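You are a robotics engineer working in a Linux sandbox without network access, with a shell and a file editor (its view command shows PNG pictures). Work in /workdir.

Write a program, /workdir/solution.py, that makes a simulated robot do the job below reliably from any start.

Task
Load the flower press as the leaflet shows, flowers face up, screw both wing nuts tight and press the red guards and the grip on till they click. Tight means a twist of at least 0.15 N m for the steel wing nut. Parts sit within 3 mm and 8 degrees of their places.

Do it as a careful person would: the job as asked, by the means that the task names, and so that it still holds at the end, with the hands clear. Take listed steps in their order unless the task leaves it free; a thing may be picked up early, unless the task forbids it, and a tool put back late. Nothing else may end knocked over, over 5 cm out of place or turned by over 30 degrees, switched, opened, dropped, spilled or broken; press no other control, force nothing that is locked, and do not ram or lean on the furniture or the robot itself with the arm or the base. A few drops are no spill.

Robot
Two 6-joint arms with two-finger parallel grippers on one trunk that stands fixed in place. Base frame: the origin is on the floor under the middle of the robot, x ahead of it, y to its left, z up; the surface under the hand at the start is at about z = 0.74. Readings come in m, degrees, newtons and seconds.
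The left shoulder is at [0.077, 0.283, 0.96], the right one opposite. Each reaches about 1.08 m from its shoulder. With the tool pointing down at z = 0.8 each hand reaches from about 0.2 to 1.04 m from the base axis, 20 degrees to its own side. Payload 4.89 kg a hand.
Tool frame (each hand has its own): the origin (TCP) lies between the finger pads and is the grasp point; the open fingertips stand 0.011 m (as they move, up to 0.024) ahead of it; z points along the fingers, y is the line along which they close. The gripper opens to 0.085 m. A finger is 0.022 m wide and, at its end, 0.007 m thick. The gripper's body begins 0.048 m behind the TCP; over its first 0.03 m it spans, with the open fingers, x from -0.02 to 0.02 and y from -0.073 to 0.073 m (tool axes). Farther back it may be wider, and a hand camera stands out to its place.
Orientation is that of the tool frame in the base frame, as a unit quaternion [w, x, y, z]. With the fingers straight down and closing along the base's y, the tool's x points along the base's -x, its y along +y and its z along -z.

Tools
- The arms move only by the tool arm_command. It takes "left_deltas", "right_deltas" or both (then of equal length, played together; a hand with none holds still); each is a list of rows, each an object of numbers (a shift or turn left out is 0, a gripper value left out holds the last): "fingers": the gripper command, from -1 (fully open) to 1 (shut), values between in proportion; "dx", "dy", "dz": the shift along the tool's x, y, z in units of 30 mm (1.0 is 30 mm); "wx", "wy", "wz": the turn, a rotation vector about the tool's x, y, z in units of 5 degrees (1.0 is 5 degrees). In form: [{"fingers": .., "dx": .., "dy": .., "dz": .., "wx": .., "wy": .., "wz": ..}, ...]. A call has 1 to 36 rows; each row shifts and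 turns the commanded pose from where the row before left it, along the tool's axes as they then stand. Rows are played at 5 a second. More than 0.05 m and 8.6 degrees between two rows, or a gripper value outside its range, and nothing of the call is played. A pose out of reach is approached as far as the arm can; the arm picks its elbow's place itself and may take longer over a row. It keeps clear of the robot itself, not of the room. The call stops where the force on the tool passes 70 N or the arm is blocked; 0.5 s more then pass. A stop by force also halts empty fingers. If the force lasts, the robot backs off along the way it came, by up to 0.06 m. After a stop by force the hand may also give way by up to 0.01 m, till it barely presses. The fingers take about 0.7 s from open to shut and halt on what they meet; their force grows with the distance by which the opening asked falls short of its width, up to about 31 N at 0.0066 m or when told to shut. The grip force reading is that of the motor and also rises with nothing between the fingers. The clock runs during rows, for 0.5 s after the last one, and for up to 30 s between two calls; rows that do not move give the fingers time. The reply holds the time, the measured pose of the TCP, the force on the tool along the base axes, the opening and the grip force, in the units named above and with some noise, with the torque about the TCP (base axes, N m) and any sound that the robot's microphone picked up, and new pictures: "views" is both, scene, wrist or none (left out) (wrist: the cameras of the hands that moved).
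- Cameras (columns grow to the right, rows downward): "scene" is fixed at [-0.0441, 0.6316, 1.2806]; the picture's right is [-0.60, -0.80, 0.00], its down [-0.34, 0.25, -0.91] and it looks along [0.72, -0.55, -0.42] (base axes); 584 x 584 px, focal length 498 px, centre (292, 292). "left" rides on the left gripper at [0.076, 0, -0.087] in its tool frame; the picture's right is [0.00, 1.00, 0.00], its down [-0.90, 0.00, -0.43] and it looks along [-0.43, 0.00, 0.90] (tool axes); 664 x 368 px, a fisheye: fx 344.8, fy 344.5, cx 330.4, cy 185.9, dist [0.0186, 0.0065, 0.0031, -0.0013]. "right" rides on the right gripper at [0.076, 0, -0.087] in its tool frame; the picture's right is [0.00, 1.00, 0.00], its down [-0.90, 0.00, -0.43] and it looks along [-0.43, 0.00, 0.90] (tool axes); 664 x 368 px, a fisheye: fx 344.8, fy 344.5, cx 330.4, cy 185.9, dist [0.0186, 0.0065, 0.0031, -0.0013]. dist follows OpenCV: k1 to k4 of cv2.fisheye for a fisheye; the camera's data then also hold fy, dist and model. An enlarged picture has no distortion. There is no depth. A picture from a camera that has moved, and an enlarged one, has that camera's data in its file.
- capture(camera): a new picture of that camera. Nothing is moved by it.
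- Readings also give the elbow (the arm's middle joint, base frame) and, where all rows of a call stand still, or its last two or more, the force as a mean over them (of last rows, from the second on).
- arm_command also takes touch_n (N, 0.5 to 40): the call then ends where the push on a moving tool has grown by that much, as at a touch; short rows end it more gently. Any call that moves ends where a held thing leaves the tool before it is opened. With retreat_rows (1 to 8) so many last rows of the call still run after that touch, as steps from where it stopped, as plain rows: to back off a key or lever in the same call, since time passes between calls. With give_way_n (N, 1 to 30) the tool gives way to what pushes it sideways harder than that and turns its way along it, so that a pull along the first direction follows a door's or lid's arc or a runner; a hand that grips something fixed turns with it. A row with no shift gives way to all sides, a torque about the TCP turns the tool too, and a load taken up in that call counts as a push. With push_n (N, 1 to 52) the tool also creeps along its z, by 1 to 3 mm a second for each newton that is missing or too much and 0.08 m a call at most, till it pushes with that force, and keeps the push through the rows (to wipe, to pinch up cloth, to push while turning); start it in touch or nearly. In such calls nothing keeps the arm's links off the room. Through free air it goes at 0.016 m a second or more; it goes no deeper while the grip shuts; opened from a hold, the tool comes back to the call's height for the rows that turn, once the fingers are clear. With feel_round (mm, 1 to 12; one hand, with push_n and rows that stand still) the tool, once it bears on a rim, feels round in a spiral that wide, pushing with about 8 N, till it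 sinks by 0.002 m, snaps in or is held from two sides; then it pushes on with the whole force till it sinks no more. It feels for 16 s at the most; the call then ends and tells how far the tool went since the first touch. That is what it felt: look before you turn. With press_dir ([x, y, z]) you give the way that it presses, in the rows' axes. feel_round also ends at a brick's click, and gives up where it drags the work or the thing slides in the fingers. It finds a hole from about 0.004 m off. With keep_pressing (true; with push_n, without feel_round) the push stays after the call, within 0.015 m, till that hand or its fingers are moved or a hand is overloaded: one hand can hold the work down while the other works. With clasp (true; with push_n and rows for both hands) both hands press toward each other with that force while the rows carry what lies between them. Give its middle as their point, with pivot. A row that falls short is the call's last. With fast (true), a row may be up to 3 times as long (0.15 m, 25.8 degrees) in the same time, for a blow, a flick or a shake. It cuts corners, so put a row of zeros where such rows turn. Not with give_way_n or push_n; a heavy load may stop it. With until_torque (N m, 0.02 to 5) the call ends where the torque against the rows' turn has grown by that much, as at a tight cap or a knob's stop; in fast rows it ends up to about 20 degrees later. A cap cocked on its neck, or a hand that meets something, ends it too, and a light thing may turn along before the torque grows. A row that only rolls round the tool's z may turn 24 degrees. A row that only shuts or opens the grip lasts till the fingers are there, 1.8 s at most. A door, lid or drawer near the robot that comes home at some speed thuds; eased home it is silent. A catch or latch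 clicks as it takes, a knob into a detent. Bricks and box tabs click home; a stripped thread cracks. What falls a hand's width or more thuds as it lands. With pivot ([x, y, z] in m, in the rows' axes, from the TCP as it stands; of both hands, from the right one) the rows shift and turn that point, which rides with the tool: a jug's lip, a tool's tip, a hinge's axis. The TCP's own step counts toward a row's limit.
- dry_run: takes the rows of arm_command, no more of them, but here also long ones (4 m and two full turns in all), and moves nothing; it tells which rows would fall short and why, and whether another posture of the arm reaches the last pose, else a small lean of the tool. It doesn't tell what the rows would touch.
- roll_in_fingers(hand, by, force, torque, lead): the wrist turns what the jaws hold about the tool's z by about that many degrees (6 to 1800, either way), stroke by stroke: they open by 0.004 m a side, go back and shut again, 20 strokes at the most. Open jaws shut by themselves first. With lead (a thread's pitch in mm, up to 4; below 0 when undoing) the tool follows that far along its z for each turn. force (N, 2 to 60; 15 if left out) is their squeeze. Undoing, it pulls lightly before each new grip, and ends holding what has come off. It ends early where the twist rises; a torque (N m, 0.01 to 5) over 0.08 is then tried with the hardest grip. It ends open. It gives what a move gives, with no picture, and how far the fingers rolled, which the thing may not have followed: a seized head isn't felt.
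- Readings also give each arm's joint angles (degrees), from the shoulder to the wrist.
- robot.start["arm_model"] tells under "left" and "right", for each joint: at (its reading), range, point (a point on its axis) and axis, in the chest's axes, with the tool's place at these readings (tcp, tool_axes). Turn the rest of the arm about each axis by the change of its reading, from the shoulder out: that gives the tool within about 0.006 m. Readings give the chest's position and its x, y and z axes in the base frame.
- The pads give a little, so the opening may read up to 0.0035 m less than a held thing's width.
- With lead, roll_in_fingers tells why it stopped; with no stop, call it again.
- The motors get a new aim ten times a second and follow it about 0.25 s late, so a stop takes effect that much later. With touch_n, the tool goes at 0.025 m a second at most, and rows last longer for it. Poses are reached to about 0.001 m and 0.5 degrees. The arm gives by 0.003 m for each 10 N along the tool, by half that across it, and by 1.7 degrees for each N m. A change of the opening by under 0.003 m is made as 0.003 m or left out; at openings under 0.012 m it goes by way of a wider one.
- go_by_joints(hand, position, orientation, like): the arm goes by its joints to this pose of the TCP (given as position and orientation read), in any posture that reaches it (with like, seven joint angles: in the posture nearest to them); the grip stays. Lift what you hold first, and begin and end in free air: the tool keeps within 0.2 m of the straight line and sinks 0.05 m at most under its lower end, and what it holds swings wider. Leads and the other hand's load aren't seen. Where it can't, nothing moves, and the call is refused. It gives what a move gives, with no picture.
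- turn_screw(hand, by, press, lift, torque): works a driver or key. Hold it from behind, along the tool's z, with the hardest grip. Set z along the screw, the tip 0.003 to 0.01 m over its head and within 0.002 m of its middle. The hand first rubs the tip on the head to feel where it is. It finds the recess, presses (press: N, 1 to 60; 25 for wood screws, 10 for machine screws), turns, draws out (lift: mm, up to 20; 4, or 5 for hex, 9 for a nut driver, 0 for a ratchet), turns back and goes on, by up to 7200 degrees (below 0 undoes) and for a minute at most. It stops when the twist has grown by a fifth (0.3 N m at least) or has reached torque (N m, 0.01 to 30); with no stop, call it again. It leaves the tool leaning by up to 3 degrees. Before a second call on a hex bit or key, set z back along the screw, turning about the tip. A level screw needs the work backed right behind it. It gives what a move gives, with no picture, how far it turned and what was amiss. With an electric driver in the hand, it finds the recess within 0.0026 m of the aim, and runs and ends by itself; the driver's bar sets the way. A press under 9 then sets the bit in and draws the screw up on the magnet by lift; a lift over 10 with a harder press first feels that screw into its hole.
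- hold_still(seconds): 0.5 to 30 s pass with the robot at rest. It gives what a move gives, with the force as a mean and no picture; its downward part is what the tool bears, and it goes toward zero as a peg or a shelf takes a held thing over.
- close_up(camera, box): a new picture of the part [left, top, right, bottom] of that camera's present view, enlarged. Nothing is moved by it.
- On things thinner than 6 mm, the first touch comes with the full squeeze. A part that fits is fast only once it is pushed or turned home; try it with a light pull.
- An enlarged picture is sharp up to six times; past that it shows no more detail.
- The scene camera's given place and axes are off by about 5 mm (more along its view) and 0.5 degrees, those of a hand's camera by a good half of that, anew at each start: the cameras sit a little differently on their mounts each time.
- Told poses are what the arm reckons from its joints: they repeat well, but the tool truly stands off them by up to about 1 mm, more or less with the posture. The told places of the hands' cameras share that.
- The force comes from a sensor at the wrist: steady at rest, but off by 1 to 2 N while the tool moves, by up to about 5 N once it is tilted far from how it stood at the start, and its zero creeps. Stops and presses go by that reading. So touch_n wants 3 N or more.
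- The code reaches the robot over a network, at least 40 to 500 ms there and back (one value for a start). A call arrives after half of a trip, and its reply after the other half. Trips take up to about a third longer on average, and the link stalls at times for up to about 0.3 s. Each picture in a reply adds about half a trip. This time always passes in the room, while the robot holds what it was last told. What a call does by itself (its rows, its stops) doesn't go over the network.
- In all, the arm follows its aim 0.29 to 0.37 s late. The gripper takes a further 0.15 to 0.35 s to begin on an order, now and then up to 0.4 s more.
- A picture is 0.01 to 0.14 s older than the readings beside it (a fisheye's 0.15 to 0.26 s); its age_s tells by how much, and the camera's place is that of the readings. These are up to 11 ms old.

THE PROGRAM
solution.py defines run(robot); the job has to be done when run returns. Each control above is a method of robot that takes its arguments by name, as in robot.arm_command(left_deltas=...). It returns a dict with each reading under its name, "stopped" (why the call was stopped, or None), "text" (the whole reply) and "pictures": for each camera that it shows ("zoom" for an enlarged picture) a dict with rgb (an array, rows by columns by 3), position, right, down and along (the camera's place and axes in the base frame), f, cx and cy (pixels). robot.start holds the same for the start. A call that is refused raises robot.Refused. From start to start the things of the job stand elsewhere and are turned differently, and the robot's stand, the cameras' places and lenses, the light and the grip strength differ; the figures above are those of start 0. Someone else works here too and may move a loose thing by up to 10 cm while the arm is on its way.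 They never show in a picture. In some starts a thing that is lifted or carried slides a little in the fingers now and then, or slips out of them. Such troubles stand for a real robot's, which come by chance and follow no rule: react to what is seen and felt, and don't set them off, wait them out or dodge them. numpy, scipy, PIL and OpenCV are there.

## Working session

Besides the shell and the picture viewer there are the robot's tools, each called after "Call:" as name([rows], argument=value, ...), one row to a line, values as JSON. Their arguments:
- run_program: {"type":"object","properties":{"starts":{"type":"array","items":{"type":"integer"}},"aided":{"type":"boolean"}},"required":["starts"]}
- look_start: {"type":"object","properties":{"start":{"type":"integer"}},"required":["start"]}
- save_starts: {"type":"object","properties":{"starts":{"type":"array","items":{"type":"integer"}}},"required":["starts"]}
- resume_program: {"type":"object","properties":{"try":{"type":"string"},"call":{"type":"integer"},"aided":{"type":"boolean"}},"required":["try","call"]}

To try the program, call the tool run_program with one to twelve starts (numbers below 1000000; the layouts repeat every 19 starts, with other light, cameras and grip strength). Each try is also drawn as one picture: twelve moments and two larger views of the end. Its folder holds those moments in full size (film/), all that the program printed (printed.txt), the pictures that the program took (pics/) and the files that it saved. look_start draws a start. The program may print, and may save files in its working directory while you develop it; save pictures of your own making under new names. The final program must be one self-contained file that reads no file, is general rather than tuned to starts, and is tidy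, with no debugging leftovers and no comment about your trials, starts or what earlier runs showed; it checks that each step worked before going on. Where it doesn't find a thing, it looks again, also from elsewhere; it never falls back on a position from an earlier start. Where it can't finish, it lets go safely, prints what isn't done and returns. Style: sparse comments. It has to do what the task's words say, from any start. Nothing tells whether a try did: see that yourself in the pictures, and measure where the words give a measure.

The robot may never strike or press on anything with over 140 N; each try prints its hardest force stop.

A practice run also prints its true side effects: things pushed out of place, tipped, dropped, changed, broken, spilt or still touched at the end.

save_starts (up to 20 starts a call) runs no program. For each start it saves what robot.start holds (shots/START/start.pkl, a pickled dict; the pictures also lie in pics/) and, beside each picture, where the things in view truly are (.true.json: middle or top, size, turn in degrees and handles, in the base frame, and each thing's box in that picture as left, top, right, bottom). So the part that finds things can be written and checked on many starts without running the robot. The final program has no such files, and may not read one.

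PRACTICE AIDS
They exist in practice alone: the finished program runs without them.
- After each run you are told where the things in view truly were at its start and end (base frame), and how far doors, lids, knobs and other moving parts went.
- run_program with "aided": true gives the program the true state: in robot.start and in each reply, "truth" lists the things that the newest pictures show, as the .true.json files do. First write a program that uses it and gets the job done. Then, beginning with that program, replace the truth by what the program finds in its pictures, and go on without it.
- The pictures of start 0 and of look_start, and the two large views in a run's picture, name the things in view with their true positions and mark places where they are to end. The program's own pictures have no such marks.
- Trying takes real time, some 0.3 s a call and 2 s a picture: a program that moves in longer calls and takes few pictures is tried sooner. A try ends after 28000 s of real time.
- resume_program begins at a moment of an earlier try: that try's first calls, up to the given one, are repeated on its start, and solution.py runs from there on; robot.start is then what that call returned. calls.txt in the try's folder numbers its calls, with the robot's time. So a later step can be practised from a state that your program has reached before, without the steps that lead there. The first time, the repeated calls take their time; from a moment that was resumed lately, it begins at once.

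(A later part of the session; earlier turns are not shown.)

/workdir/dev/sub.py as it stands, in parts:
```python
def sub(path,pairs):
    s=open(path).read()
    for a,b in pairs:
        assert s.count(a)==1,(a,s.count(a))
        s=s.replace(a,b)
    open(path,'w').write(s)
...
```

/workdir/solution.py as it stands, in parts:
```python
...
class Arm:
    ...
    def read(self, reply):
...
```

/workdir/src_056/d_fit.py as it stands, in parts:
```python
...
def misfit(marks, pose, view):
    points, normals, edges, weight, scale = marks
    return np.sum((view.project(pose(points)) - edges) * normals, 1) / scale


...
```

Call:
run_program(starts=[76,78,88,91,92,94], aided=true)

```text
start 76: the program ran to its end; ended at 2005 s after 836 calls; force stops 0; side effects: none; picture: runs/057_start76/film.png
truly, at the start (base frame, m): flower press base middle [0.792, 0.044, 0.79], turned -125.0 degrees; corrugated divider middle [0.743, 0.188, 0.752], turned 4.0 degrees; flower blotter middle [0.744, -0.309, 0.752], turned -2.0 degrees; corrugated divider middle [0.727, 0.267, 0.752], turned -2.0 degrees; flower blotter middle [0.73, -0.165, 0.752], turned -3.0 degrees; corrugated divider middle [0.809, 0.341, 0.749], turned 4.0 degrees; flower blotter middle [0.747, -0.246, 0.752], turned 0.0 degrees; corrugated divider middle [0.729, 0.41, 0.752], turned -2.0 degrees; flower blotter middle [0.75, -0.398, 0.752], turned 7.0 degrees; corrugated divider middle [0.725, 0.485, 0.752], turned -9.0 degrees; flower press top middle [0.749, -0.084, 0.756], turned 1.0 degrees; thick washer middle [0.59, 0.356, 0.749], turned -89.0 degrees; thick washer middle [0.595, 0.468, 0.75], turned -93.0 degrees; steel wing nut middle [0.61, 0.204, 0.747],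 turned -54.0 degrees; steel wing nut middle [0.634, 0.083, 0.747], turned 71.0 degrees; stud guard middle [0.595, 0.273, 0.748], turned 56.0 degrees
truly, at the end (base frame, m): flower press base middle [0.79, 0.047, 0.79], turned -132.0 degrees; corrugated divider middle [0.791, 0.046, 0.758], turned 48.0 degrees; flower blotter middle [0.791, 0.046, 0.762], turned 48.0 degrees; corrugated divider middle [0.79, 0.046, 0.766], turned 48.0 degrees; flower blotter middle [0.791, 0.047, 0.77], turned 48.0 degrees; corrugated divider middle [0.791, 0.047, 0.774], turned 48.0 degrees; flower blotter middle [0.791, 0.047, 0.778], turned 48.0 degrees; corrugated divider middle [0.79, 0.046, 0.782], turned 48.0 degrees; flower blotter middle [0.79, 0.046, 0.786], turned 48.0 degrees; corrugated divider middle [0.789, 0.046, 0.79], turned 49.0 degrees; flower press top middle [0.789, 0.047, 0.798], turned 49.0 degrees; thick washer middle [0.83, 0.092, 0.806], turned -88.0 degrees; thick washer middle [0.75, 0.001, 0.806], turned 165.0 degrees; steel wing nut middle [0.831, 0.092, 0.817], turned 53.0 degrees; steel wing nut middle [0.749, 0.002, 0.818], turned -123.0 degrees; stud guard middle [0.749, 0.002, 0.84], turned 26.0 degrees
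Trying again: the press is not where it was.
Trying again: something is in the way of the fingers at the nut.
Trying again: the fingers slip on the nut.
END t=2005 calls=836 pics=210 real=3296 mem=315 left=0 snaps=3

start 78: the program ran to its end; ended at 2041 s after 846 calls; force stops 0; side effects: none; picture: runs/057_start78/film.png
truly, at the start (base frame, m): flower press base middle [0.86, 0.047, 0.79], turned -159.0 degrees; corrugated divider middle [0.904, 0.151, 0.749], turned -2.0 degrees; flower blotter middle [0.814, -0.31, 0.752], turned -2.0 degrees; corrugated divider middle [0.809, 0.271, 0.752], turned 2.0 degrees; flower blotter middle [0.818, -0.158, 0.752], turned -2.0 degrees; corrugated divider middle [0.83, 0.336, 0.752], turned 0.0 degrees; flower blotter middle [0.937, -0.244, 0.748], turned 1.0 degrees; corrugated divider middle [0.84, 0.411, 0.752], turned 4.0 degrees; flower blotter middle [0.901, -0.422, 0.749], turned -11.0 degrees; corrugated divider middle [0.85, 0.514, 0.751], turned -10.0 degrees; flower press top middle [0.808, -0.07, 0.756], turned 7.0 degrees; thick washer middle [0.675, 0.281, 0.742], turned -98.0 degrees; thick washer middle [0.679, 0.439, 0.747], turned -90.0 degrees; steel wing nut middle [0.693, -0.268, 0.747], turned 29.0 degrees; steel wing nut middle [0.705, -0.371, 0.747], turned -67.0 degrees; stud guard middle [0.7, 0.519, 0.748], turned -145.0 degrees
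truly, at the end (base frame, m): flower press base middle [0.798, 0.005, 0.79], turned -170.0 degrees; corrugated divider middle [0.798, 0.005, 0.782], turned 10.0 degrees; flower blotter middle [0.798, 0.006, 0.762], turned 9.0 degrees; corrugated divider middle [0.797, 0.005, 0.766], turned 10.0 degrees; flower blotter middle [0.798, 0.005, 0.77], turned 10.0 degrees; corrugated divider middle [0.797, 0.005, 0.774], turned 10.0 degrees; flower blotter middle [0.798, 0.006, 0.778], turned 10.0 degrees; corrugated divider middle [0.798, 0.005, 0.758], turned 10.0 degrees; flower blotter middle [0.798, 0.005, 0.786], turned 10.0 degrees; corrugated divider middle [0.798, 0.005, 0.79], turned 10.0 degrees; flower press top middle [0.797, 0.005, 0.798], turned 10.0 degrees; thick washer middle [0.739, -0.006, 0.806], turned -149.0 degrees; thick washer middle [0.858, 0.015, 0.806], turned -22.0 degrees; steel wing nut middle [0.738, -0.005, 0.818], turned -65.0 degrees; steel wing nut middle [0.858, 0.015, 0.817], turned -117.0 degrees; stud guard middle [0.858, 0.015, 0.84], turned 178.0 degrees
Trying again: the press is not where it was.
END t=2041 calls=846 pics=221 real=3051 mem=314 left=0 snaps=3

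start 88: the program ran to its end; ended at 2223 s after 847 calls; force stops 0; side effects: none; picture: runs/057_start88/film.png
truly, at the start (base frame, m): flower press base middle [0.805, -0.109, 0.79], turned 18.0 degrees; corrugated divider middle [0.802, 0.016, 0.752], turned 7.0 degrees; flower blotter middle [0.78, -0.46, 0.752], turned -3.0 degrees; corrugated divider middle [0.768, 0.116, 0.752], turned -1.0 degrees; flower blotter middle [0.781, -0.321, 0.752], turned 2.0 degrees; corrugated divider middle [0.758, 0.188, 0.752], turned -2.0 degrees; flower blotter middle [0.78, -0.386, 0.752], turned 1.0 degrees; corrugated divider middle [0.764, 0.266, 0.752], turned -1.0 degrees; flower blotter middle [0.863, -0.57, 0.749], turned -6.0 degrees; corrugated divider middle [0.795, 0.377, 0.749], turned -14.0 degrees; flower press top middle [0.697, -0.228, 0.753], turned 8.0 degrees; thick washer middle [0.647, 0.174, 0.742], turned -80.0 degrees; thick washer middle [0.644, 0.309, 0.75], turned -92.0 degrees; steel wing nut middle [0.623, 0.023, 0.747], turned 86.0 degrees; steel wing nut middle [0.635, -0.407, 0.747], turned 169.0 degrees; stud guard middle [0.682, -0.032, 0.748], turned -179.0 degrees
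truly, at the end (base frame, m): flower press base middle [0.808, -0.102, 0.79], turned 9.0 degrees; corrugated divider middle [0.809, -0.102, 0.758], turned 9.0 degrees; flower blotter middle [0.808, -0.102, 0.762], turned 9.0 degrees; corrugated divider middle [0.809, -0.102, 0.766], turned 10.0 degrees; flower blotter middle [0.808, -0.103, 0.77], turned 10.0 degrees; corrugated divider middle [0.807, -0.101, 0.774], turned 9.0 degrees; flower blotter middle [0.808, -0.102, 0.778], turned 9.0 degrees; corrugated divider middle [0.807, -0.102, 0.782], turned 9.0 degrees; flower blotter middle [0.808, -0.103, 0.786], turned 9.0 degrees; corrugated divider middle [0.809, -0.102, 0.79], turned 9.0 degrees; flower press top middle [0.808, -0.102, 0.798], turned 9.0 degrees; thick washer middle [0.749, -0.112, 0.806], turned -110.0 degrees; thick washer middle [0.869, -0.092, 0.806], turned -174.0 degrees; steel wing nut middle [0.748, -0.112, 0.818], turned -85.0 degrees; steel wing nut middle [0.869, -0.093, 0.817], turned -89.0 degrees; stud guard middle [0.748, -0.112, 0.84], turned 175.0 degrees
Trying again: something is in the way of the fingers at the divider.
Trying again: the divider is not where it was.
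Trying again: the divider slipped out.
END t=2223 calls=847 pics=225 real=3201 mem=443 left=0 snaps=3

start 91: the program ran to its end; ended at 2013 s after 795 calls; force stops 0; side effects: none; picture: runs/057_start91/film.png
truly, at the start (base frame, m): flower press base middle [0.761, 0.007, 0.79], turned 45.0 degrees; corrugated divider middle [0.689, 0.13, 0.752], turned 3.0 degrees; flower blotter middle [0.683, -0.354, 0.752], turned -1.0 degrees; corrugated divider middle [0.676, 0.221, 0.752], turned 3.0 degrees; flower blotter middle [0.664, -0.216, 0.752], turned 3.0 degrees; corrugated divider middle [0.68, 0.286, 0.752], turned 0.0 degrees; flower blotter middle [0.664, -0.289, 0.752], turned 1.0 degrees; corrugated divider middle [0.67, 0.355, 0.752], turned 3.0 degrees; flower blotter middle [0.663, -0.442, 0.752], turned 1.0 degrees; corrugated divider middle [0.655, 0.428, 0.752], turned -2.0 degrees; flower press top middle [0.731, -0.132, 0.755], turned -12.0 degrees; thick washer middle [0.514, 0.227, 0.742], turned -77.0 degrees; thick washer middle [0.524, 0.424, 0.742], turned -85.0 degrees; steel wing nut middle [0.636, 0.003, 0.747], turned 62.0 degrees; steel wing nut middle [0.549, -0.456, 0.747], turned -21.0 degrees; stud guard middle [0.511, 0.32, 0.748], turned 93.0 degrees
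truly, at the end (base frame, m): flower press base middle [0.761, 0.012, 0.79], turned 37.0 degrees; corrugated divider middle [0.761, 0.012, 0.758], turned 38.0 degrees; flower blotter middle [0.762, 0.013, 0.762], turned 36.0 degrees; corrugated divider middle [0.762, 0.012, 0.774], turned 37.0 degrees; flower blotter middle [0.761, 0.011, 0.77], turned 37.0 degrees; corrugated divider middle [0.762, 0.012, 0.782], turned 37.0 degrees; flower blotter middle [0.761, 0.011, 0.778], turned 37.0 degrees; corrugated divider middle [0.761, 0.012, 0.766], turned 37.0 degrees; flower blotter middle [0.761, 0.012, 0.786], turned 37.0 degrees; corrugated divider middle [0.76, 0.011, 0.79], turned 37.0 degrees; flower press top middle [0.761, 0.012, 0.798], turned 37.0 degrees; thick washer middle [0.713, -0.025, 0.806], turned -116.0 degrees; thick washer middle [0.809, 0.049, 0.806], turned -114.0 degrees; steel wing nut middle [0.712, -0.024, 0.818], turned -118.0 degrees; steel wing nut middle [0.81, 0.049, 0.817], turned -77.0 degrees; stud guard middle [0.81, 0.049, 0.84], turned 83.0 degrees
Trying again: the fingers slip on the nut.
Trying again: the fingers slip on the nut.
END t=2013 calls=795 pics=196 real=3317 mem=316 left=0 snaps=3

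start 92: the program ran to its end; ended at 2116 s after 824 calls; force stops 0; side effects: none; picture: runs/057_start92/film.png
truly, at the start (base frame, m): flower press base middle [0.736, 0.006, 0.79], turned 157.0 degrees; corrugated divider middle [0.73, 0.137, 0.752], turned 6.0 degrees; flower blotter middle [0.723, -0.366, 0.752], turned -1.0 degrees; corrugated divider middle [0.73, 0.212, 0.752], turned 1.0 degrees; flower blotter middle [0.73, -0.212, 0.752], turned -1.0 degrees; corrugated divider middle [0.727, 0.281, 0.752], turned 1.0 degrees; flower blotter middle [0.707, -0.278, 0.752], turned 2.0 degrees; corrugated divider middle [0.733, 0.356, 0.752], turned -4.0 degrees; flower blotter middle [0.669, -0.455, 0.75], turned 1.0 degrees; corrugated divider middle [0.81, 0.463, 0.747], turned -30.0 degrees; flower press top middle [0.715, -0.155, 0.756], turned 179.0 degrees; thick washer middle [0.597, 0.354, 0.75], turned -88.0 degrees; thick washer middle [0.595, 0.4, 0.75], turned -90.0 degrees; steel wing nut middle [0.617, -0.224, 0.747], turned 165.0 degrees; steel wing nut middle [0.553, -0.196, 0.747], turned 19.0 degrees; stud guard middle [0.558, 0.296, 0.748], turned -51.0 degrees
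truly, at the end (base frame, m): flower press base middle [0.738, 0.011, 0.79], turned 145.0 degrees; corrugated divider middle [0.739, 0.011, 0.758], turned -35.0 degrees; flower blotter middle [0.738, 0.011, 0.762], turned -35.0 degrees; corrugated divider middle [0.738, 0.011, 0.766], turned -35.0 degrees; flower blotter middle [0.739, 0.011, 0.77], turned -35.0 degrees; corrugated divider middle [0.737, 0.01, 0.774], turned -35.0 degrees; flower blotter middle [0.737, 0.012, 0.778], turned -35.0 degrees; corrugated divider middle [0.739, 0.012, 0.782], turned -35.0 degrees; flower blotter middle [0.738, 0.01, 0.786], turned -35.0 degrees; corrugated divider middle [0.738, 0.01, 0.79], turned -35.0 degrees; flower press top middle [0.738, 0.011, 0.798], turned 146.0 degrees; thick washer middle [0.788, -0.023, 0.806], turned 169.0 degrees; thick washer middle [0.688, 0.045, 0.806], turned 145.0 degrees; steel wing nut middle [0.788, -0.024, 0.817], turned -84.0 degrees; steel wing nut middle [0.688, 0.046, 0.817], turned -87.0 degrees; stud guard middle [0.788, -0.024, 0.84], turned -69.0 degrees
Trying again: the fingers slip on the nut.
Trying again: the fingers slip on the nut.
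END t=2116 calls=824 pics=203 real=3086 mem=315 left=0 snaps=3

start 94: the program ran to its end; ended at 1917 s after 835 calls; force stops 0; side effects: none; picture: runs/057_start94/film.png
truly, at the start (base frame, m): flower press base middle [0.735, 0.05, 0.79], turned -138.0 degrees; corrugated divider middle [0.766, 0.188, 0.749], turned -1.0 degrees; flower blotter middle [0.68, -0.31, 0.752], turned -3.0 degrees; corrugated divider middle [0.655, 0.265, 0.752], turned 2.0 degrees; flower blotter middle [0.67, -0.156, 0.752], turned 6.0 degrees; corrugated divider middle [0.686, 0.34, 0.752], turned 2.0 degrees; flower blotter middle [0.669, -0.237, 0.752], turned -1.0 degrees; corrugated divider middle [0.699, 0.413, 0.752], turned 2.0 degrees; flower blotter middle [0.679, -0.401, 0.752], turned 10.0 degrees; corrugated divider middle [0.704, 0.502, 0.752], turned -16.0 degrees; flower press top middle [0.665, -0.079, 0.756], turned -1.0 degrees; thick washer middle [0.553, 0.327, 0.742], turned -91.0 degrees; thick washer middle [0.545, 0.466, 0.75], turned -95.0 degrees; steel wing nut middle [0.567, 0.121, 0.747], turned -108.0 degrees; steel wing nut middle [0.566, -0.325, 0.747], turned 44.0 degrees; stud guard middle [0.578, 0.382, 0.748], turned -154.0 degrees
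truly, at the end (base frame, m): flower press base middle [0.741, 0.055, 0.79], turned -139.0 degrees; corrugated divider middle [0.74, 0.055, 0.758], turned 41.0 degrees; flower blotter middle [0.741, 0.056, 0.762], turned 41.0 degrees; corrugated divider middle [0.742, 0.055, 0.766], turned 42.0 degrees; flower blotter middle [0.742, 0.055, 0.77], turned 41.0 degrees; corrugated divider middle [0.74, 0.055, 0.774], turned 41.0 degrees; flower blotter middle [0.741, 0.055, 0.778], turned 41.0 degrees; corrugated divider middle [0.741, 0.054, 0.782], turned 41.0 degrees; flower blotter middle [0.741, 0.055, 0.786], turned 41.0 degrees; corrugated divider middle [0.74, 0.055, 0.79], turned 41.0 degrees; flower press top middle [0.74, 0.055, 0.798], turned 41.0 degrees; thick washer middle [0.696, 0.014, 0.806], turned -80.0 degrees; thick washer middle [0.786, 0.095, 0.806], turned 177.0 degrees; steel wing nut middle [0.695, 0.015, 0.818], turned 65.0 degrees; steel wing nut middle [0.787, 0.095, 0.817], turned 63.0 degrees; stud guard middle [0.787, 0.095, 0.84], turned 171.0 degrees
Trying again: something is in the way of the fingers at the divider.
Trying again: the nut slipped out.
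END t=1917 calls=835 pics=218 real=3157 mem=443 left=0 snaps=3
```

```bash
cd /workdir; for s in 76 91 92; do echo == $s; awk '/> tighten/,/= tighten|! tighten/' runs/057_start$s/log.txt | grep "stopped in\|tighten\|= press\|see_part nut" | sed 's/stopped in row \([0-9]*\) ([a-z ]*): \(.\{22\}\).*/r\1 \2/; s/{.until_torque.: \([0-9.]\{1,4\}\)[0-9]*}/u\1/; s/{.touch_n.: 4}/touch/' | cut -c1-170; done
```

```text
== 76
1091.1 #496  > tighten nut@-61,76 0
1319.2 #556   . r u0.25 [755.2  -5.1 837.3] F [-2.8, 1.9, 1.3] M [-0.03, 0.19, 0.38] w 0.0177 r17 the torque grew by the
1337.9 #566    = press (792.7 45.6 740.0 y54.1 t0.0)
1337.9 #566   = see_part nut(-61.1 0.8 70.2 y8.3 t0.0) q0.59
1337.9 #566  = tighten True
1426.5 #608  > tighten nut@61,76 0
1664.3 #669   . l u0.25 [829.7  94.8 838.6] F [1.0, -0.9, -0.7] M [-0.12, -0.06, 0.25] w 0.0172 r12 the torque grew by the
1665.3 #670   . l u0.1 [830.   94.6 838.7] F [0.9, -0.9, -0.2] M [-0.17, -0.13, 0.26] w 0.0168 r2 the torque grew by the
1666.3 #671   . l u0.1 [830.3  94.1 838.7] F [1.8, -1.0, -1.3] M [-0.18, -0.02, 0.24] w 0.0168 r2 the torque grew by the
1667.3 #672   . l u0.1 [830.8  93.6 838.7] F [0.7, -1.7, -0.4] M [-0.08, -0.15, 0.23] w 0.0168 r2 the torque grew by the
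1675.2 #675  ! tighten Trouble('the fingers slip on the nut')
1675.2 #675  > tighten nut@61,76 1
1690.3 #681    = press (792.7 45.3 740.0 y51.0 t0.0)
1690.3 #681   = see_part nut(60.9 0.2 69.9 y4.8 t0.0) q0.59
1724.3 #694   . l u0.25 [831.7  92.8 838.2] F [3.0, 0.3, -0.7] M [-0.26, -0.2, 0.37] w 0.0196 r13 the torque grew by the
1750.5 #705    = press (791.4 45.2 740.1 y49.3 t0.0)
1750.5 #705   = see_part nut(61.3 0.5 68.8 y5.3 t0.0) q0.57
1750.5 #705  = tighten True
1750.5 #705  > tighten nut@-61,76 0
1779.2 #717   . r u0.25 [750.    2.5 837.5] F [-0.5, 1.9, 1.8] M [-0.02, 0.0, 0.4] w 0.0196 r13 the torque grew by the
1798.4 #727    = press (790.7 46.5 739.8 y48.4 t0.0)
1798.4 #727   = see_part nut(-61.4 0.8 69.8 y8.0 t0.0) q0.61
1798.4 #727  = tighten True
== 91
1010.8 #439  > tighten nut@-61,76 0
1247.2 #500   . r u0.25 [715.4 -33.  837.1] F [-2.9, -0.4, 0.2] M [0.08, 0.02, 0.3] w 0.0193 r18 the torque grew by the
1248.2 #501   . r u0.1 [714.9 -32.2 837. ] F [-0.3, -0.6, 0.4] M [0.07, -0.04, 0.03] w 0.0265 r2 the torque grew by the
1256.3 #504  ! tighten Trouble('the fingers slip on the nut')
1256.3 #504  > tighten nut@-61,76 1
1264.8 #509    = press (760.6 8.3 739.4 y41.8 t0.0)
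1264.8 #509   = see_part nut(-59.2 0.5 76.3 y24.8 t0.0) q0.52
1294.2 #521   . r u0.25 [713.6 -27.8 837.9] F [-2.3, 1.1, 0.2] M [0.1, 0.02, 0.37] w 0.0193 r13 the torque grew by the
1315.4 #530    = press (761.9 12.2 740.0 y39.6 t0.0)
1315.4 #530   = see_part nut(-61.2 0.8 68.7 y25.3 t0.0) q0.66
1315.4 #530  = tighten True
1417.7 #573  > tighten nut@61,76 0
1656.6 #633   . l u0.25 [809.6  53.9 838.7] F [0.4, 0.7, -0.3] M [-0.07, 0.05, 0.03] w 0.0259 r12 the torque grew by the
1665.1 #636  ! tighten Trouble('the fingers slip on the nut')
1665.1 #636  > tighten nut@61,76 1
1673.0 #641    = press (762.4 11.4 739.9 y39.6 t0.0)
1673.0 #641   = see_part nut(60.7 0.1 68.8 y65.8 t0.0) q0.62
1701.5 #653   . l u0.25 [810.7  51.5 838.2] F [3.1, -1.9, -0.2] M [0.02, -0.03, 0.39] w 0.0193 r6 the torque grew by the
1719.5 #662    = press (761.9 9.7 739.6 y37.4 t0.0)
1719.5 #662   = see_part nut(61.0 0.2 68.0 y66.2 t0.0) q0.65
1719.5 #662  = tighten True
1719.5 #662  > tighten nut@-61,76 0
1755.4 #675   . r u0.25 [712.  -22.6 837.3] F [-1.9, 3.1, 0.0] M [0.03, -0.03, 0.42] w 0.02 r13 the torque grew by the
1773.3 #684    = press (761.4 11.8 740.0 y37.0 t0.0)
1773.3 #684   = see_part nut(-61.1 0.6 69.6 y25.2 t0.0) q0.65
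1773.3 #684  = tighten True
== 92
1054.6 #448  > tighten nut@-61,76 0
1297.8 #509   . r u0.25 [791.3 -16.4 837.6] F [-3.0, -1.9, -0.5] M [0.04, -0.01, 0.29] w 0.0196 r10 the torque grew by the
1298.8 #510   . r u0.1 [791.3 -16.  837.8] F [-1.3, 0.8, -0.7] M [-0.11, -0.17, -0.01] w 0.0272 r1 the torque grew by the
1309.5 #514  ! tighten Trouble('the fingers slip on the nut')
1309.5 #514  > tighten nut@-61,76 1
1318.3 #519    = press (737.5 7.2 740.2 y154.8 t0.0)
1318.3 #519   = see_part nut(-60.5 0.7 69.3 y129.8 t0.0) q0.62
1349.1 #531   . r u0.25 [790.  -18.6 836.7] F [-3.0, -0.4, 0.7] M [-0.03, -0.01, 0.32] w 0.02 r10 the torque grew by the
1367.9 #540    = press (737.8 7.8 740.1 y152.0 t0.0)
1367.9 #540   = see_part nut(-60.8 0.7 69.5 y130.9 t0.0) q0.63
1367.9 #540  = tighten True
1476.0 #587  > tighten nut@61,76 0
1716.4 #646   . l u0.25 [685.6  36.1 838.2] F [3.0, 1.1, -1.6] M [-0.06, 0.05, 0.15] w 0.0172 r12 the torque grew by the
1717.7 #647   . l u0.1 [684.8  36.3 838.4] F [0.9, 1.0, -0.7] M [-0.06, -0.13, 0.01] w 0.0184 r3 the torque grew by the
1719.0 #648   . l u0.2 [684.9  36.3 838.1] F [0.2, 0.3, -0.8] M [-0.02, 0.04, 0.12] w 0.0196 r3 the torque grew by the
1720.0 #649   . l u0.1 [685.7  36.6 838.2] F [0.6, -0.1, -1.3] M [-0.01, 0.08, -0.02] w 0.0236 r1 the torque grew by the
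1730.4 #653  ! tighten Trouble('the fingers slip on the nut')
1730.4 #653  > tighten nut@61,76 1
1768.6 #668    = press (739.1 11.6 740.2 y148.8 t0.0)
1768.6 #668   = see_part nut(60.9 -1.2 68.4 y128.1 t0.0) q0.62
1796.6 #680   . l u0.25 [688.   46.6 838. ] F [3.7, 0.8, -1.6] M [0.07, 0.08, 0.35] w 0.0196 r6 the torque grew by the
1816.7 #689    = press (740.5 12.3 739.9 y146.6 t0.0)
1816.7 #689   = see_part nut(60.6 -0.7 68.8 y127.0 t0.0) q0.62
1816.7 #689  = tighten True
1816.7 #689  > tighten nut@-61,76 0
1854.4 #703   . r u0.25 [788.8 -20.2 837.7] F [-2.7, -0.4, -0.2] M [0.02, -0.07, 0.44] w 0.0192 r11 the torque grew by the
1872.9 #712    = press (740.5 12.5 740.0 y145.1 t0.0)
1872.9 #712   = see_part nut(-60.9 0.7 69.5 y130.8 t0.0) q0.63
1872.9 #712  = tighten True
```

```bash
cd /workdir; for s in 76 78; do echo == $s; grep -B8 -A12 "press is not where" runs/057_start$s/log.txt | cut -c1-200; done
```

```text
== 76
 290.1 #122    ~ examine best_of [v51,v52] q0.88 d [0.06 0.08 0.05] rot [ 1.2  0.1 -0. ]
 290.1 #122   = inspect True pink(744.7 -310.8 751.1 y-1.7 t0.2) q0.88
 290.1 #122   > take pink(744.7 -310.8 751.1 y-1.7 t0.2) q0.88 Move[right c1.8 d3.2 drop3 to(793.1 43.6 759.9 y54.8 t0.0)]
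 295.5 #125    ~ take fit [v53] q1.00 d [ 0.03 -0.07 -0.25] rot [-0.1  0.2  0. ]
 301.8 #127   = took pink(-10.0 -0.0 20.9 y179.9 t179.7) q0.88 tool (734.7 -310.8 771.7 y-2 t0.1) w 0.0449
 301.8 #127   > put_on pink@0,20 Move[right c1.8 d3.2 drop3 to(793.1 43.6 759.9 y54.8 t0.0)]
 306.2 #129    ~ see_load fit [v54] q0.93 d [ 0.17 -0.26 -0.49] rot [0.3 0.  0.1]
 306.2 #129    ~ fit_press fit [v54] q0.50 d [-1.46 -1.14 -0.01] rot [-0.  0.  0.]
 306.2 #129   ! put_on Trouble('the press is not where it was')
 306.2 #129  ! load Trouble('the press is not where it was')
 306.2 #129  > recover
 315.5 #132   = release pink(744.9 -310.9 750.7 y-1.4 t0.5) q0.88 rel (-317.5 -164.7 10.7 y-56.2 t0.5) tool (735.1 -310.5 772.0 y-1 t0.3)
 315.5 #132  > load pink@0,20
 324.1 #137    ~ fit_press fit [v55,v56] q0.83 d [ 0.31 -1.09  0.08] rot [ 0.  -0.  -0.2]
 324.1 #137   = press (793.4 42.5 740.1 y54.7 t0.0)
 324.1 #137   > look_for_lost
 333.1 #141    ~ examine best_of [v57,v58] q0.88 d [0.01 0.67 0.04] rot [-0.3 -0.2 -0.1]
 333.1 #141   = inspect True pink(744.9 -310.2 750.7 y-1.4 t0.1) q0.88
 333.1 #141   > take pink(744.9 -310.2 750.7 y-1.4 t0.1) q0.88 Move[right c2.0 d3.2 drop3 to(793.4 42.5 760.0 y54.7 t0.0)]
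 338.8 #144    ~ take fit [v59] q0.99 d [0.13 0.05 0.1 ] rot [-0.   0.1  0. ]
 344.8 #146   = took pink(-9.3 0.0 20.9 y-180.0 t179.8) q0.88 tool (735.8 -309.8 771.8 y-1 t0.2) w 0.0449
 344.8 #146   > put_on pink@0,20 Move[right c2.0 d3.2 drop3 to(793.4 42.5 760.0 y54.7 t0.0)]
== 78
1824.9 #745   = inspect True guard(699.3 519.1 740.0 y-2.4 t0.3) q0.72
1824.9 #745   > take guard(699.3 519.1 740.0 y-2.4 t0.3) q0.72 Move[left c0.4 d5.0 drop0 to(856.2 15.5 834.4 y-35.2 t0.0)]
1830.7 #748    ~ take fit [v194] q0.84 d [ 0.06  0.19 -0.27] rot [ 0.2 -0.2  0.2]
1836.6 #750   = took guard(0.8 -0.0 30.5 y-162.4 t170.1) q0.72 tool (694.9 518.4 770.0 y15 t10.1) w 0.0137
1836.6 #750   > put_on guard@61,94 Move[left c0.4 d5.0 drop0 to(856.2 15.5 834.4 y-35.2 t0.0)]
1841.6 #752    ~ see_load fit [v195] q0.95 d [ 0.88  0.03 -1.01] rot [-0.  -0.3  0. ]
1841.6 #752    ~ fit_press fit [v195] q0.45 d [0.41 0.55 0.05] rot [ 0.   0.  -0.1]
1841.6 #752    ~ fit_press fit [v195] q0.59 d [ 0.52  0.59 -0.09] rot [-0.   0.   0.1]
1841.6 #752   ! put_on Trouble('the press is not where it was')
1841.6 #752  ! load Trouble('the press is not where it was')
1841.6 #752  > recover
1851.5 #755   = release guard(700.3 520.2 739.0 y-2.4 t0.3) q0.72 rel (-6.6 523.9 -0.9 y-12.2 t0.3) tool (695.3 518.5 770.2 y15 t9.9)
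1851.5 #755  > load guard@61,94
1861.6 #760    ~ fit_press fit [v196,v197] q0.70 d [ 1.04 -0.02 -0.5 ] rot [-0.  0. -0.]
1861.6 #760   = press (797.1 5.1 739.5 y9.8 t0.0)
1861.6 #760   > look_for_lost
1871.5 #764    ~ examine best_of [v198,v199] q0.70 d [-0.8  -0.43  0.64] rot [-1.5  0.9 -2.4]
1871.5 #764    ~ examine best_of [v198,v199] q0.71 d [-0.08 -0.12 -0.1 ] rot [ 1.3 -0.7  4.8]
1871.5 #764   = inspect True guard(699.4 519.7 740.0 y0.0 t0.0) q0.71
1871.5 #764   > take guard(699.4 519.7 740.0 y0.0 t0.0) q0.71 Move[left c0.4 d5.0 drop0 to(857.2 15.5 834.0 y-35.2 t0.0)]
1877.3 #767    ~ take fit [v200] q0.84 d [-0.16  0.36 -0.24] rot [ 0.  -0.1 -0.1]
1882.7 #769   = took guard(1.5 -0.0 30.7 y-165.5 t170.4) q0.71 tool (695.6 519.2 770.2 y14 t9.7) w 0.0137
```

```bash
cd /workdir; python3 - <<'E'
exec(open('dev/sub.py').read())
sub('src/d_fit.py',[("points, normals, edges, weight, scale = marks","points, normals, edges, _, scale = marks")])
sub('src/h_job.py',[("'the fingers slip on the nut'","'the nut does not take the full twist'")])
E
./mk.sh final; cp solution.py /tmp/before.py; awk 'length>120{print FILENAME":"FNR": "$0}' src/*.py | cut -c5-
```

```text
c_shapes.py:115: BODY = np.array([((-20, 20), (-42, 42), (-99, -47)), ((-40, 40), (-40, 40), (-300, -98)), ((-54, -29), (-14, 14), (-118, -80)),
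e_find.py:11:     product = lambda a, b: cv2.transform(a * b, np.full((1, 3), 3.0)) - 8 / 9 * (a @ np.ones(3, 'f')) * (b @ np.ones(3, 'f'))
e_find.py:83:     return [(best[at], Pose(grid[at], turn(Z, best_yaw[at]))) for at in peaks(best * seen * in_work_area(grid), 17, 0.4, 10)]
e_find.py:124:     """The best pose near any of these (pose, spread) guesses, and its quality from 0 to 1. The first is always tried."""
e_find.py:137:     pairs = [(thing, view) for thing in things for view in views if sees(view, thing.pose(thing.shape.points)).mean() > 0.4]
e_find.py:146:     found = [(edge_marks(t.shape, best_of(t.shape, [(t.pose, (18, 14, 8, 3, 2, 2))], [v])[0], v, 1.5 * MM), t, v) for t, v in pairs]
e_find.py:191:     return min(FLOWERS, key=lambda name: angle(colour, FLOWERS[name])), np.sign(along[petals].mean() - along[leaves].mean())
e_find.py:214:             'washer': -0.15 < red < 0.55 and yellowest < -0.5, 'grip': abs(red) < 0.2 and -0.45 < blue < 0.2}[thing.kind]
e_find.py:226:     'nut': [(tipped(90, FINE_YAWS) + tipped(118, FINE_YAWS), (8, 8, 3, 8, 8, 10)), (tipped(0, FINE_YAWS[:9]), (8, 8, 4, 5, 5, 10))],
e_find.py:228:     'grip': [(tipped(90, FINE_YAWS) + tipped(66, FINE_YAWS), (11, 11, 4, 6, 6, 10)), ([LEVEL, UPSIDE_DOWN], (10, 10, 6, 5, 5, 0))],
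e_find.py:238:         guesses = [(thing.pose, (8, 8, 3, 1, 1, 4) if thing.kind == 'base' else (8, 5, 8, roll, roll / 2, 3)) for roll in (4, 24)]
e_find.py:241:             leans = [turn(X, s * roll) for s in (-1, 1) for roll in (38, 55, 72)] + [turn(Y, pitch) for pitch in (-22, 22)]
e_find.py:247:             guesses += [(Pose(thing.middle, R) * Pose(-shape.middle), spread) for rests, spread in RESTS[thing.kind] for R in rests]
e_find.py:268:     return inside.all() or thing.kind == other.kind and thing.name == other.name and np.linalg.norm(thing.middle - other.middle) < 0.012
e_find.py:338:         solid = lambda mask, size: ndimage.binary_opening(ndimage.binary_closing(mask, np.ones((3, 3))), np.ones((size, size)))
e_find.py:358:         self.height[self.fill(thing.cloud(), 5) & (self.height > self.RAIL) & (raised and thing.kind != 'washer')] = self.RAIL
f_arm.py:173:             lens = View(dict(self.lens, position=camera.p, **dict(zip(('right', 'down', 'along'), camera.R.T))), self.camera_error)
g_plan.py:64:                     legs = [arm.path(start, over[0]), map(arm.drawn_in, arm.path(*over, 0.036)), arm.path(over[1], goal)]
g_plan.py:108:     if tool.p[2] < place.above or angle(tool.R[:, 2], -Z) > place.lean or arm.posture(tool)[1] + place.spin > ROLL_RANGE:
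g_plan.py:126:             if (np.abs(thing.pose.inverse()(tool(Z * 0.018)) - thing.shape.middle) < thing.shape.size / 2 + 0.015).all()]
g_plan.py:167:         tool = Pose(np.array([65 * end, -30 * end, 48]) * MM - z * finger_reach(0), axes(without(Y, z), z) @ turn(Z, roll))
g_plan.py:184:             gap = min(cdist(helper.joints(stop), worker.joints(low)).min() / MM - 120, 2 * swept.room(helper, stop, 0) + 20)
h_job.py:8: STEPS += [Step(name, x, z) for name, z in (('washer', STACK_TOP), ('nut', 76), ('guard', 94.5)) for x in (-STUD_X, STUD_X)]
h_job.py:13: SURVEY = [(0.57, 0.42, 15), (0.69, 0.47, 12), (0.76, 0.42, -6), (0.69, 0.27, 12), (0.76, 0.12, -6), (0.69, 0.07, 12), (0.57, 0.12, 15)]
h_job.py:41:         return Space([*clouds, self.ground.walls, *more], *map(self.ground.points, (Ground.RAIL, Ground.LUMP)), self.failed)
h_job.py:91:             options.sort(key=lambda o: -o[0] - sum(2 * max(0, 1 - angle(o[3], ray) / 40) + 5 * (o[1] is not arm) for ray in rays))
h_job.py:134:             spots += list(self.press.pose(box(range(-45, 46, 15), (-10, 10), (STACK_TOP + 7,)))) * (len(self.parts) >= len(PLATES))
h_job.py:142:                 middle = min(sheets, key=lambda t: apart(t.middle, (0.68, 0.3 * arm.side)) + angle(t.pose.R[:, 2], Z) / 100).middle
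h_job.py:220:         """Corrects the press's pose, by its top alone if the rest is not plain. Tells whether it is about where it was."""
h_job.py:253:         guesses = [(self.press.pose * pose * Pose(R=turn(Z, yaw)), (1, 1, spread, 2, 1, 1 if part.kind in BOARDS else 15))
h_job.py:279:             slid, _ = best_of(thing.shape, [(thing.pose, (s, 1, s, 4, 2.5 * s, 3)) for s in (4, 8, 12)], [view], frame=frame)
h_job.py:280:             pose, quality = max((pose, quality), (slid, agreement(thing.shape, slid, [view]) - 0.05), key=lambda r: r[1])
h_job.py:295:         return [Place(0, self.press.pose * Pose(np.array([step.x, 0, step.z]) * MM, turn(Z, yaw)), rise, HOLDS[kind].lean,
h_job.py:314:         ends = [Pose(-X * 0.073, turn(Y, -80)) * Pose([0.075, 0, 0.004], turn(Y, 180) @ turn(Z, end)) for end in (0, 180)]
h_job.py:344:         move = self.onward(thing, self.spots(thing, near, [(0, turn(Z, yaw) @ attitude) for yaw in YAWS], margin), leads_on)
h_job.py:358:         return handy(self.arms, press, reserve) and all(any(teams(self.arms, press, x, space, reserve)) for x in (-STUD_X, STUD_X))
h_job.py:369:         places = job.spots(press, press.pose.p, [(abs(d) / 40, turn(Z, yaw + d)) for d in range(-90, 91, 15)], 0.005, 0.01)
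h_job.py:457:             if cost < np.inf and all(min(space.room(arm, pose, 0), space.gap(pose, finger_boxes(0))) >= 1 for pose in poses):
h_job.py:470:         ways = [(place.pose(thing.shape.middle) - middle) * [1, 1, 0] for place in self.spots(thing, middle, [(0, flat)], 0.014)]
h_job.py:480:             if arm.push(4, arm.path(arm.aim, arm.aim.shifted(unit(way) * 0.005), 0.002)) or np.hypot(*arm.force[:2]) > 9:
h_job.py:491:             room = np.minimum(0.03, lookup(bare, self.ground.cells(middle + np.outer((-0.02, 0.015, 0.03, 0.04), way)))).mean()
h_job.py:492:             options.append((arm.strain(tool) + tilt / 30 - 200 * room + 3 * self.ground.exposure(middle + way * 0.04), arm, tool, way * 0.04))
h_job.py:508:             standoff = min((goal(entry + 22).shifted(s * aside) for s in (-1, 1)), key=lambda pose: self.ground.exposure(
h_job.py:651:         poses = [(arm, over_press(self.press, step.x, top, downward(yaw))) for arm in self.arms for yaw in range(-90, 91, 15)]
```

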